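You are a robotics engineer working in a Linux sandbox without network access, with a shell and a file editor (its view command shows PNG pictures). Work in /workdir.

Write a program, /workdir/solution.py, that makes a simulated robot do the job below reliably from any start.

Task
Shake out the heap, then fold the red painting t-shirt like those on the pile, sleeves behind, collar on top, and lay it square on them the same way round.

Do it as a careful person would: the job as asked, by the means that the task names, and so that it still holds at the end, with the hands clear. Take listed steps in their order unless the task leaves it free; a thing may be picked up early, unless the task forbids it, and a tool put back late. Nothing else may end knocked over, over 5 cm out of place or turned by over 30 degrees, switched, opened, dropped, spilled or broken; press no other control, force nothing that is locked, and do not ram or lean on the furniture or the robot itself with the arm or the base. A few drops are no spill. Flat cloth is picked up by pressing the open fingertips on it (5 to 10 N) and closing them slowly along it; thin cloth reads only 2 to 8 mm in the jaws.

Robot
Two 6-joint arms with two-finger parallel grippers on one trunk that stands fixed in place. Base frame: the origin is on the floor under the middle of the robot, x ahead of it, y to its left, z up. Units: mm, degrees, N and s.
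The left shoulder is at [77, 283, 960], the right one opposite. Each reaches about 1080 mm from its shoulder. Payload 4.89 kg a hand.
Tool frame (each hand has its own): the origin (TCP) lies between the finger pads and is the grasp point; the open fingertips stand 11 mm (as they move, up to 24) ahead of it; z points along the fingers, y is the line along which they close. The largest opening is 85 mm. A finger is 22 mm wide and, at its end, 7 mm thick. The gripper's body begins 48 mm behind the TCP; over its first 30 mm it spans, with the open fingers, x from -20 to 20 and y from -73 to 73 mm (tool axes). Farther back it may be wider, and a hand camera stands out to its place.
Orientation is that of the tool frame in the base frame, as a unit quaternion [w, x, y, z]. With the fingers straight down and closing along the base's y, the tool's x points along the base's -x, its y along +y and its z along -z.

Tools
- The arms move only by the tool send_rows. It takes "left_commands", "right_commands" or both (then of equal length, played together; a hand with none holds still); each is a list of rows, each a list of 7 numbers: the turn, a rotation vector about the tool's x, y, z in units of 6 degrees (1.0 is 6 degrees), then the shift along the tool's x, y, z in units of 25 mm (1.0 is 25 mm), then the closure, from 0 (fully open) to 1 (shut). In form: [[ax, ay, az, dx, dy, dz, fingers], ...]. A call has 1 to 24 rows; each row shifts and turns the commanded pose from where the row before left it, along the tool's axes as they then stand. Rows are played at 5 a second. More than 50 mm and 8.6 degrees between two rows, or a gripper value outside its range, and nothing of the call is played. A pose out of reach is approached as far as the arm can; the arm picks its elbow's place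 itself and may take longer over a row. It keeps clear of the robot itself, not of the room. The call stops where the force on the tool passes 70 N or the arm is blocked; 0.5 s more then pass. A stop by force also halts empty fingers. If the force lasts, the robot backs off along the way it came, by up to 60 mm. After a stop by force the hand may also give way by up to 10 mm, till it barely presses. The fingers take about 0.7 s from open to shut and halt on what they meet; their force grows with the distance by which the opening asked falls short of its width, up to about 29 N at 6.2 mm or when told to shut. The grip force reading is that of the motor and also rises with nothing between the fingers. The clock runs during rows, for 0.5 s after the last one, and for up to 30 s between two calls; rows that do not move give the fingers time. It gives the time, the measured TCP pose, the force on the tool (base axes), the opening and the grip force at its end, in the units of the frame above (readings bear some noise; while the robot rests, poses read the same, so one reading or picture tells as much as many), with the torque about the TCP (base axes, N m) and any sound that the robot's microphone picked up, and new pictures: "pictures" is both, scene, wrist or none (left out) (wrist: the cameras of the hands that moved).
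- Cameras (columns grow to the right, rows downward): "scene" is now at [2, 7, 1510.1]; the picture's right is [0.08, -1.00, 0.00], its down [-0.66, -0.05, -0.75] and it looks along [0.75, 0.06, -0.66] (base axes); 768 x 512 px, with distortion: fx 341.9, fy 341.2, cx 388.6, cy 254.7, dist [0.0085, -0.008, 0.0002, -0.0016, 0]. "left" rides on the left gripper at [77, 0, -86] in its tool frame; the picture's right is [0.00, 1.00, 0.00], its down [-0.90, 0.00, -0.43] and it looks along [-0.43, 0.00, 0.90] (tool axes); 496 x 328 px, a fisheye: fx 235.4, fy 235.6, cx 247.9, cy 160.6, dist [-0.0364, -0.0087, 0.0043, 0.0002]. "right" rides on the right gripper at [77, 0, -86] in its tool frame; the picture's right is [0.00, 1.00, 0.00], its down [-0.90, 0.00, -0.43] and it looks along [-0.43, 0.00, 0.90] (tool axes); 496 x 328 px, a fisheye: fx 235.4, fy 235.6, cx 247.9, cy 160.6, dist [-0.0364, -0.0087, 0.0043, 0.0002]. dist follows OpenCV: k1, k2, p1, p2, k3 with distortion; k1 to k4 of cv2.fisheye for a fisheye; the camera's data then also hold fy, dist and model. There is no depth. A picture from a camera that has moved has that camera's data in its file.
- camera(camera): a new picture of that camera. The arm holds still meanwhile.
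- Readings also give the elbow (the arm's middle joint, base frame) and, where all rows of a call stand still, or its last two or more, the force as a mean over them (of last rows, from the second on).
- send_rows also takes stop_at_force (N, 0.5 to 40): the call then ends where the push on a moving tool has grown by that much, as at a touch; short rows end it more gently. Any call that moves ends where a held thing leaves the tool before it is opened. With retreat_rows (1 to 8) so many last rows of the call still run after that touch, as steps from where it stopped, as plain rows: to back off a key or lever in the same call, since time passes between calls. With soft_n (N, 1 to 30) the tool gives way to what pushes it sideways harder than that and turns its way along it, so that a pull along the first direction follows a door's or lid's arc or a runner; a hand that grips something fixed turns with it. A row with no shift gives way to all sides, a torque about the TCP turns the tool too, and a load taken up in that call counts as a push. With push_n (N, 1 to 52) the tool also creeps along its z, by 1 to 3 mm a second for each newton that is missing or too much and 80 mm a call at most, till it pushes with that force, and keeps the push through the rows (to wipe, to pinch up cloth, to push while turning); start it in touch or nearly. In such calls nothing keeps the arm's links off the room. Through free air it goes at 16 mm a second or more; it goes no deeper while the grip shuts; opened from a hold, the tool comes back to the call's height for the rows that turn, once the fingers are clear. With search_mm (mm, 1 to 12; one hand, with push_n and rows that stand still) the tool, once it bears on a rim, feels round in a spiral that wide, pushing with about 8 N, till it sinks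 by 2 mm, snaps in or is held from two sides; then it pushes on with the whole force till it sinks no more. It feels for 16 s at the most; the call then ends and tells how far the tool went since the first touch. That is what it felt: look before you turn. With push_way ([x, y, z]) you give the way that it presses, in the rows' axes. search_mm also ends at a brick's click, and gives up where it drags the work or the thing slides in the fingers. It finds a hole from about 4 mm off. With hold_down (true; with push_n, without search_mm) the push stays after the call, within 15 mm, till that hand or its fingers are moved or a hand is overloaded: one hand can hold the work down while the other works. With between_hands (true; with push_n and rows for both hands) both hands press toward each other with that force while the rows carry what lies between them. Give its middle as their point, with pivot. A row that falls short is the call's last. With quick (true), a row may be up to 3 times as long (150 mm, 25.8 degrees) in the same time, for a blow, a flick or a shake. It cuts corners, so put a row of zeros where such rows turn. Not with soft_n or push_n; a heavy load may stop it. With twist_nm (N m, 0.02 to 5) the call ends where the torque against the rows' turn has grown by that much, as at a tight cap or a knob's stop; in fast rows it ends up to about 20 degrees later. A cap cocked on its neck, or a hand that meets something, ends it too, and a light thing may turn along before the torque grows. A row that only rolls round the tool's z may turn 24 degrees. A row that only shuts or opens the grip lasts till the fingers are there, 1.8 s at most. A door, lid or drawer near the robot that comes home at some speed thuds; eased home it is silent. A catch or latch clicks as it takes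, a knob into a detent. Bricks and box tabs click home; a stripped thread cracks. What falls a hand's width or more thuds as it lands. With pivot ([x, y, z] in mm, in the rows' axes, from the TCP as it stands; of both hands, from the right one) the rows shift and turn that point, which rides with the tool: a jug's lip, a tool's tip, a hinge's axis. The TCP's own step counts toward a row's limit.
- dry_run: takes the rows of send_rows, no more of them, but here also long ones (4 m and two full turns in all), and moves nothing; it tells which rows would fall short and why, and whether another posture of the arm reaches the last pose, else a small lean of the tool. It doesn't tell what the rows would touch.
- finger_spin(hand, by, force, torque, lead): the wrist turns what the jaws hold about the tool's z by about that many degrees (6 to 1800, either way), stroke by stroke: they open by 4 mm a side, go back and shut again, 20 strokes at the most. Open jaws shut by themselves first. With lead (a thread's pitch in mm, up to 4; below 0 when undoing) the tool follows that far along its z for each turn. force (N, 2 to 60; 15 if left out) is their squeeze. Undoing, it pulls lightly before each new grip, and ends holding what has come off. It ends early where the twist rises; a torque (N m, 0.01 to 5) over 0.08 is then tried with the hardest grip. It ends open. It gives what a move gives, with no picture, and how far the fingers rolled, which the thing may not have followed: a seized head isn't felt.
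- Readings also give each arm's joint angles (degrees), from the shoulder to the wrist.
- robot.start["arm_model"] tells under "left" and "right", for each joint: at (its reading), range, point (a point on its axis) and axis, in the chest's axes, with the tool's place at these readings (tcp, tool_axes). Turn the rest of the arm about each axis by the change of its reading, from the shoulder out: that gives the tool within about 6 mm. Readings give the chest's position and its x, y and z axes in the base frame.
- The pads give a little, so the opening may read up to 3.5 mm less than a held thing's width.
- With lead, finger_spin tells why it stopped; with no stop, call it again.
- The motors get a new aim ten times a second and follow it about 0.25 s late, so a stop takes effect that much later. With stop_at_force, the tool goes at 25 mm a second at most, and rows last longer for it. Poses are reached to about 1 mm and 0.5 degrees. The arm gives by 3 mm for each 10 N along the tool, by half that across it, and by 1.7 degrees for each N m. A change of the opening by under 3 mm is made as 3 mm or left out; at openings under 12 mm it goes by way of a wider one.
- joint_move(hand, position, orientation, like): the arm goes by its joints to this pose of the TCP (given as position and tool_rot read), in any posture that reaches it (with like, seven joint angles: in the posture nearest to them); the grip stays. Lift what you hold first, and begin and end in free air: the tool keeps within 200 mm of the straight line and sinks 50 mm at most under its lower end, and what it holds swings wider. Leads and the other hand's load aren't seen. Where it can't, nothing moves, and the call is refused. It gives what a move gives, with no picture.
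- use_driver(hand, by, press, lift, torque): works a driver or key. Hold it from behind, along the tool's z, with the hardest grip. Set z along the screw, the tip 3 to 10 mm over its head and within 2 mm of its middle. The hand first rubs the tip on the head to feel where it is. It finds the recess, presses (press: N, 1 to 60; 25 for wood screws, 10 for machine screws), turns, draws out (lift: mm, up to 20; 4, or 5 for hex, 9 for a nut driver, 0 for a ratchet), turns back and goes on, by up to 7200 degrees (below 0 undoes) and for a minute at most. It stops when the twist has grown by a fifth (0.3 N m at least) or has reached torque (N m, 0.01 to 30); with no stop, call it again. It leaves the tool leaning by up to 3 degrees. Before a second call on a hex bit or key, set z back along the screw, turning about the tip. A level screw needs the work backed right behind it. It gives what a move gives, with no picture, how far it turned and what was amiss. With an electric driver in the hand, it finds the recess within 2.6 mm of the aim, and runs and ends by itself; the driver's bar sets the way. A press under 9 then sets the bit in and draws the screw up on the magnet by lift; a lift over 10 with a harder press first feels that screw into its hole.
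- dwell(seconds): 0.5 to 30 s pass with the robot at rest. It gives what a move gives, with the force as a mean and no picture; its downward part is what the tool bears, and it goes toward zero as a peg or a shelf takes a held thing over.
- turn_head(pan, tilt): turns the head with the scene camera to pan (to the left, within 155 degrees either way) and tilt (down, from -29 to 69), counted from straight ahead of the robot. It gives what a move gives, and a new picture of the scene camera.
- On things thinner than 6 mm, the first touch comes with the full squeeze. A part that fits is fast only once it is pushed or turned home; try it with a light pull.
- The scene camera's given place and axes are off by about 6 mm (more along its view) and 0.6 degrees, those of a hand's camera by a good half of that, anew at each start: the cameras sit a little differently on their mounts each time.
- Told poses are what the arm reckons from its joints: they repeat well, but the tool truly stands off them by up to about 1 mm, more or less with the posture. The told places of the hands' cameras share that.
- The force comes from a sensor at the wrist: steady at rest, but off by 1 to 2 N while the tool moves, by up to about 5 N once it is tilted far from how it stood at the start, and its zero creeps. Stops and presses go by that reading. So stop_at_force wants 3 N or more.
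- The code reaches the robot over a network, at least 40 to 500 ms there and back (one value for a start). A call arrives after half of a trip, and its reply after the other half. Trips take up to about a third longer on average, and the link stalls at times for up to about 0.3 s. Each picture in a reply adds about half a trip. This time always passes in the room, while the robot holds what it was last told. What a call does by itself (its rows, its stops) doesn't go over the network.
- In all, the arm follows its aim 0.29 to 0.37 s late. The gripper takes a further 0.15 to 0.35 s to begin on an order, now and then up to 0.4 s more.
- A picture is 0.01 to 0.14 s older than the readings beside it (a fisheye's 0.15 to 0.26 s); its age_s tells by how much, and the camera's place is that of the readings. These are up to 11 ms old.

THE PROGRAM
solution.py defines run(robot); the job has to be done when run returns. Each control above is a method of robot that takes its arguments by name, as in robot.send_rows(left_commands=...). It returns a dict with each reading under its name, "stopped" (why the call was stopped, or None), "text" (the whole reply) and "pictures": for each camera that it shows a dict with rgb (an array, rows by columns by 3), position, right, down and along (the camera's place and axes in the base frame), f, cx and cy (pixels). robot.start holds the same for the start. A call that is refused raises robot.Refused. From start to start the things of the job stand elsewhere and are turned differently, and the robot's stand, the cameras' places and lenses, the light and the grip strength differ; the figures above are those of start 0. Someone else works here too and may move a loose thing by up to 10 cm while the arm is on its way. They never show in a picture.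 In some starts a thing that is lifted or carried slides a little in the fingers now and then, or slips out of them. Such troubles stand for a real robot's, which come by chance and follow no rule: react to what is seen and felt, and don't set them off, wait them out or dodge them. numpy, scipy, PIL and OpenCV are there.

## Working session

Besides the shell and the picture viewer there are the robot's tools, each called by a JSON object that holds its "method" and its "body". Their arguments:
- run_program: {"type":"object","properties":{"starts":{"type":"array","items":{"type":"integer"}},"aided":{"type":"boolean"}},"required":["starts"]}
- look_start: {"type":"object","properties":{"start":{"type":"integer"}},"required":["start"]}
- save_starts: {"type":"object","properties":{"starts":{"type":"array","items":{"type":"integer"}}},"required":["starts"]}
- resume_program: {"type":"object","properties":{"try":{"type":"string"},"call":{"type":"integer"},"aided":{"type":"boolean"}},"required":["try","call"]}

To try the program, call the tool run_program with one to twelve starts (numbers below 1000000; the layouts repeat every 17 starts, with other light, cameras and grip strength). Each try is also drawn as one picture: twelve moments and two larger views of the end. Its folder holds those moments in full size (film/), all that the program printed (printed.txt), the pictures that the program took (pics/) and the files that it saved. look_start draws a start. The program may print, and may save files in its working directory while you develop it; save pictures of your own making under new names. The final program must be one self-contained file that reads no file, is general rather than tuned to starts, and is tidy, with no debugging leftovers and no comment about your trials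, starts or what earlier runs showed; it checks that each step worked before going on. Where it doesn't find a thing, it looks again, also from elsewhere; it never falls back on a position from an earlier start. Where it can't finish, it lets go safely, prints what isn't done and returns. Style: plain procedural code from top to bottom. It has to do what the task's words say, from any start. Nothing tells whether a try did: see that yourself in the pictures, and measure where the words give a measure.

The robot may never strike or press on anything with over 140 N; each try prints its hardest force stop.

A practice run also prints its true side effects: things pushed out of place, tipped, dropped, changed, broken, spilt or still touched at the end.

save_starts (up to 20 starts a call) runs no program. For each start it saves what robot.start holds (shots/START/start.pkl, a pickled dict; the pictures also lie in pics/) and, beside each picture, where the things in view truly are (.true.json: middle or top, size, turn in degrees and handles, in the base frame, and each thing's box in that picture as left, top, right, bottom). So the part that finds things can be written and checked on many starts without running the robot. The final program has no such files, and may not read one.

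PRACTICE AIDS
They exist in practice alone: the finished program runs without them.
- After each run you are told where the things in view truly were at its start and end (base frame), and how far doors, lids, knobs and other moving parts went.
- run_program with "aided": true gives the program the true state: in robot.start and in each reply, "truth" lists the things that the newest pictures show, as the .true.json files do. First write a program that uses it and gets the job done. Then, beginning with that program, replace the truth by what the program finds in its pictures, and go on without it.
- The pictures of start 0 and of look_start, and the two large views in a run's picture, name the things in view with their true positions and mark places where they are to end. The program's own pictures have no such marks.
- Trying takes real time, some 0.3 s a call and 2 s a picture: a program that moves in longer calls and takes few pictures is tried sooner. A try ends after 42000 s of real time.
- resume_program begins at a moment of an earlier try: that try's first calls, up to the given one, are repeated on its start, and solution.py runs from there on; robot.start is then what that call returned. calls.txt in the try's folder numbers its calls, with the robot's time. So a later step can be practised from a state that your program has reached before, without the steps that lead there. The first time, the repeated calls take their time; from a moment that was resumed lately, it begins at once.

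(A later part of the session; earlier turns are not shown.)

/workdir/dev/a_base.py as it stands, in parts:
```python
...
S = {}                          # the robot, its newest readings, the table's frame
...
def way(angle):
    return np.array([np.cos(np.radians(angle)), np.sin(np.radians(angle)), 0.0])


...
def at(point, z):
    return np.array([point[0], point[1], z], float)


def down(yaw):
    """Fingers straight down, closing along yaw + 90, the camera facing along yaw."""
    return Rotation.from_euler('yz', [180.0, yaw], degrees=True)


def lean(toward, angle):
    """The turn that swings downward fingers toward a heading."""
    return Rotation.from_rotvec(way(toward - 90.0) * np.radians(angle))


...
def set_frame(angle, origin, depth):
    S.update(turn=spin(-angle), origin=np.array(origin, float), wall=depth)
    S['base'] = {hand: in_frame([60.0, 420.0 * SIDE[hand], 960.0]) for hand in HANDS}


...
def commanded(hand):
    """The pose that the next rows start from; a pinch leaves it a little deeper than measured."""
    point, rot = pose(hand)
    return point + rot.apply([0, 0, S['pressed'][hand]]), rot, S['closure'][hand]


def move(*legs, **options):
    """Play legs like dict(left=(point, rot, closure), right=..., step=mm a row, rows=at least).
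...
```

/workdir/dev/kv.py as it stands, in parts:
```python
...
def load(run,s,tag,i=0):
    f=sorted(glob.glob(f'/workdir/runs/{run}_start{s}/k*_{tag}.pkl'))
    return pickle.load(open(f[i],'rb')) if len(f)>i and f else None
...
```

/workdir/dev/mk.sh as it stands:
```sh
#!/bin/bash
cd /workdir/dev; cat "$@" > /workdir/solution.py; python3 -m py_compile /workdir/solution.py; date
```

View /tmp/m1.png

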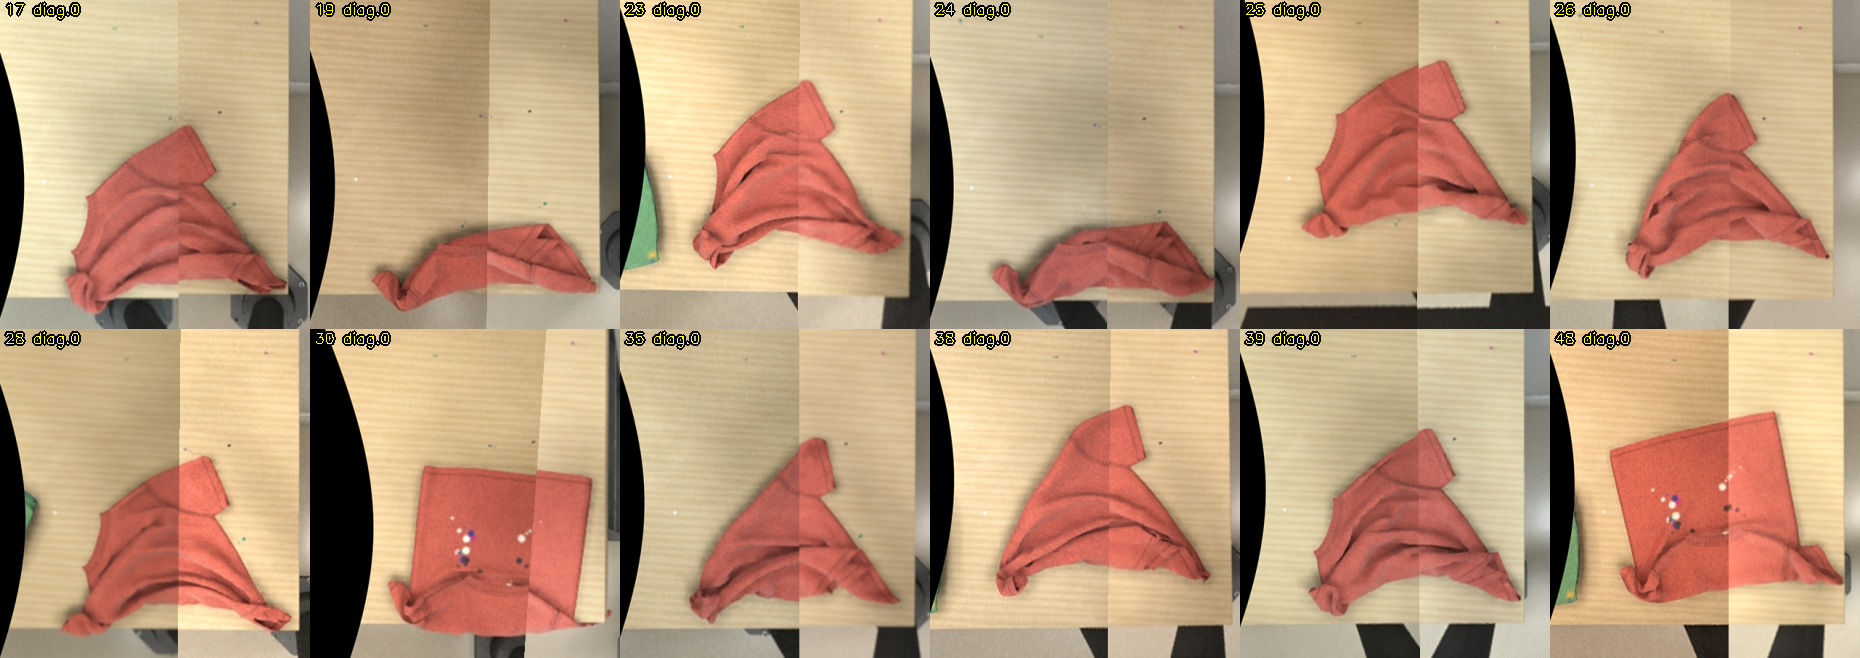

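```bash
cd /workdir/runs; grep -h "robot's body\|meet the\|fell short\|falls short" 00[4-9]_start*/log.txt | cut -c1-420 | head; cd /workdir/dev; sed -n '/^def joints/,/^def /p' lib1.py | head -40; python3 - <<'E'
import pickle,glob
for f in sorted(glob.glob('/workdir/runs/008_start25/k05*.pkl')):
    r=pickle.load(open(f,'rb')); print(f[-16:],r['frame'],r['left_position'],r['left_joint angles'],r['left_elbow'])
E
```

```text
   text: right hand out of reach, approached as far as the arm can: row 8 (row 8: the arm would meet the other arm; short by 90.0 mm and 11.0 degrees) | stops so far: 1
   text: left hand out of reach, approached as far as the arm can: row 2 (row 2: the arm would meet the other arm; short by 11.0 mm and 0.0 degrees) | right hand out of reach, approached as far as the arm can: row 2 (row 2: the arm would meet the other arm; short by 13.0 mm and 5.0 degrees) | stops so far: 1
   text: left hand out of reach, approached as far as the arm can: row 1 (row 1: the arm would meet the other arm; short by 22.0 mm and 1.0 degrees) | right hand out of reach, approached as far as the arm can: row 1 (row 1: the arm would meet the other arm; short by 34.0 mm and 14.0 degrees) | stops so far: 1
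   text: right hand out of reach, approached as far as the arm can: row 1 (row 1: the arm would meet the other arm; short by 0.0 mm and 16.0 degrees) | stops so far: 1
   text: left hand out of reach, approached as far as the arm can: row 9 (row 9: the arm would meet the other arm; short by 22.0 mm and 6.0 degrees) | right hand out of reach, approached as far as the arm can: row 9 (row 9: the arm would meet the other arm; short by 76.0 mm and 5.0 degrees) | hardest press of base, trunk or arm so far: 72 N | stops so far: 2, the hardest at 84 N | stopped in row 10 (left h
   text: left hand out of reach, approached as far as the arm can: row 6 (row 6: the arm would meet the other arm; short by 22.0 mm and 6.0 degrees) | right hand out of reach, approached as far as the arm can: row 6 (row 6: the arm would meet the other arm; short by 79.0 mm and 1.0 degrees) | hardest press of base, trunk or arm so far: 72 N | stops so far: 3, the hardest at 85 N
   text: left hand out of reach, approached as far as the arm can: row 1 (row 1: the arm would meet the other arm; short by 11.0 mm and 3.0 degrees) | right hand out of reach, approached as far as the arm can: row 1 (row 1: the arm would meet the other arm; short by 13.0 mm and 1.0 degrees) | hardest press of base, trunk or arm so far: 72 N | stops so far: 4, the hardest at 85 N | stopped in row 1 (left ha
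#52 sideL send4 real 5129 sim 160.0 l:[132, 355, 47] g50.5 f0.0 F[1, -1, 1] r:[130, 208, 42] g50.5 f0.0 F[0, -1, 1]  left hand out of reach, approached as far as the arm can: row 3 (row 3: the arm would meet the robot's body; short by 5.0 mm and 0.0 degrees)
#52 sideL send3 real 4928 sim 160.7 l:[32, 351, 41] g50.1 f0.1 F[0, 1, 1] r:[18, 187, 34] g50.1 f0.1 F[0, 1, 1]  left hand out of reach, approached as far as the arm can: row 3 (row 3: the arm would meet the robot's body; short by 8.0 mm and 0.0 degrees) | stops so far: 1, the hardest at 70 N
def joints(h,p,R):
    s=SIDE[h]; M=R.as_matrix(); xt,zt=M[:,0],M[:,2]
    P=np.asarray(p,float)-242*zt-[60,420*s,960]
    rho=np.hypot(P[0],P[1])
    if rho<140: return None
    psi=np.arctan2(P[1],P[0])+s*np.arcsin(134/rho)
    e=np.array([np.cos(psi),np.sin(psi),0]); n=np.array([-e[1],e[0],0])
    a5=np.cross(zt,n); a5/=np.linalg.norm(a5)+1e-9
    Q=P-100*a5; r,z=Q@e,Q[2]; d=np.hypot(r,z)
    c=(d*d-425**2-392**2)/(2*425*392)
    if abs(c)>1: return None
    j3=np.arccos(c); j2=np.arctan2(r,z)-np.arctan2(392*np.sin(j3),425+392*c)
    ph=np.arctan2(a5@e,a5[2])
    if ph<-np.pi/2: ph+=2*np.pi
    j4=j2+j3+np.pi/2-ph
    j5=np.arccos(np.clip(-s*zt@n,-1,1))
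    j6=s*np.arctan2(np.cross(a5,-xt)@-zt,a5@-xt)
    return np.degrees([-s*psi,j2,j3,j4,j5,j6])
5/k050_sideL.pkl (np.float64(-0.75), array([185.15895228, -37.45352306, 738.        ]), np.float64(751.3729781789663)) [517.1, 380.1, 1049.0] [-11.8, -5.6, 0.0, 109.2, 103.7, 90.3, -102.5] [20.0, 405.0, 1383.0]
5/k051_sideL.pkl (np.float64(-0.75), array([185.15895228, -37.45352306, 738.        ]), np.float64(751.3729781789663)) [321.0, 328.9, 880.2] [-18.9, -28.3, 0.0, 150.7, 119.5, 81.2, -108.3] [-127.9, 348.1, 1334.0]Traceback (most recent call last):
  File "<stdin>", line 3, in <module>
KeyError: 'left_position'
```

```bash
cd /workdir/dev; cat > e5.py <<'E'
def rows_of(hand, poses):
    poses=[commanded(hand)]+poses
    return [[*map(float, np.degrees((old[1].inv() * new[1]).as_rotvec()) / 6.0), *map(float, old[1].inv().apply(new[0] - old[0]) / 25.0), 0.0] for old, new in zip(poses, poses[1:])]
def do_job():
    set_frame(0.0, [0.0, 0.0, 738.0], 1e4)
    import re
    move(dict(right=(np.array([500.,-600,330]),),step=140))
    first=True
    for z in (35,110,490):
        for tilt in (0,30):
            for b in (-70,-45,-20,0,30):
                base=S['base']['left']; rs=np.arange(450,215,-10)+int(242*np.sin(np.radians(tilt)))
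                r=S['robot'].dry_run(left_commands=rows_of('left',[(at(base+way(b)*r,z),lean(b,tilt)*down(b-40)) for r in rs]))
                t=r['text']
                if first: print(t); first=False
                m=re.search(r'row (\d+)[^\n]{0,90}',t)
                print(z,tilt,b,rs[int(m.group(1))-1] if m else None,m.group(0)[:70] if m else '')
VARIANTS={}
E
./mk.sh a_base.py b_see.py c_steps.py z_dev.py e5.py >/dev/null; cat a_base.py b_see.py c_steps.py <(echo) z_dev.py e5.py > /workdir/solution.py; tail -5 c_steps.py
```

```text
def run(robot):
    S.update(robot=robot, now=dict(robot.start), pressed={hand: 0.0 for hand in HANDS},
             closure={hand: max(closure_for(robot.start[hand + '_finger_gap']), 0.0) for hand in HANDS})
    dev_run(do_job)  #dev
```

{"method": "run_program", "body": {"starts": [17], "aided": true}}

```text
start 17: the program ran to its end; ended at 8 s after 31 calls; force stops 0; side effects: none; picture: runs/010_start17/film.png
truly, at the start (base frame, mm): red painting t-shirt middle [788.0, 73.0, 775.0], its own corners (two of the hem, then the upper outer ends) [[729.0, 46.0, 741.0], [778.0, 96.0, 741.0], [894.0, 68.0, 741.0], [814.0, 36.0, 741.0]], the middle of its top edge [805.0, 52.0, 816.0], 17% lying open
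truly, at the end (base frame, mm): red painting t-shirt middle [788.0, 73.0, 775.0], its own corners (two of the hem, then the upper outer ends) [[729.0, 46.0, 741.0], [778.0, 96.0, 741.0], [894.0, 68.0, 741.0], [814.0, 36.0, 741.0]], the middle of its top edge [805.0, 52.0, 816.0], 17% lying open
left hand would fall short: row 1, 2, 3, 4, 5, 6, 7, 8, 9, 10, 11, 12, 13, 14, 15, 16, 17, 18, 19, 20, 21, 22, 23, 24 (row 1: the arm would meet the robot's body; short by 9.0 mm and 2.0 degrees; no clear posture reaches the last pose from here)
35 0 -70 450 row 1, 2, 3, 4, 5, 6, 7, 8, 9, 10, 11, 12, 13, 14, 15, 16, 17, 18, 19,
35 0 -45 260 row 20, 21, 22, 23, 24 (row 20: the arm would meet the robot's body; s
35 0 -20 270 row 19, 20, 21, 22, 23, 24 (row 19: the arm would meet the robot's bod
35 0 0 270 row 19, 20, 21, 22, 23, 24 (row 19: the arm would meet the robot's bod
35 0 30 270 row 19, 20, 21, 22, 23, 24 (row 19: the arm would meet the robot's bod
35 30 -70 530 row 5, 6, 7, 8, 9, 10, 11, 12, 13, 14, 15, 16, 17, 18, 19, 20, 21, 22,
35 30 -45 380 row 20, 21, 22, 23, 24 (row 20: the arm would meet the robot's body; s
35 30 -20 380 row 20, 21, 22, 23, 24 (row 20: the arm would meet the robot's body; s
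35 30 0 380 row 20, 21, 22, 23, 24 (row 20: the arm would meet the robot's body; s
35 30 30 390 row 19, 20, 21, 22, 23, 24 (row 19: the arm would meet the robot's bod
110 0 -70 220 row 24 (row 24: the arm would meet the robot's body; short by 6.0 mm a
110 0 -45 220 row 24 (row 24: the arm would meet the robot's body; short by 8.0 mm a
110 0 -20 220 row 24 (row 24: the arm would meet the robot's body; short by 8.0 mm a
110 0 0 220 row 24 (row 24: the arm would meet the robot's body; short by 8.0 mm a
110 0 30 220 row 24 (row 24: the arm would meet the robot's body; short by 8.0 mm a
110 30 -70 380 row 20, 21, 22, 23, 24 (row 20: the arm would meet the robot's body; s
110 30 -45 380 row 20, 21, 22, 23, 24 (row 20: the arm would meet the robot's body; s
110 30 -20 380 row 20, 21, 22, 23, 24 (row 20: the arm would meet the robot's body; s
110 30 0 380 row 20, 21, 22, 23, 24 (row 20: the arm would meet the robot's body; s
110 30 30 380 row 20, 21, 22, 23, 24 (row 20: the arm would meet the robot's body; s
490 0 -70 None 
490 0 -45 None 
490 0 -20 None 
490 0 0 None 
490 0 30 None 
490 30 -70 None 
490 30 -45 None 
490 30 -20 None 
490 30 0 None 
490 30 30 None
```

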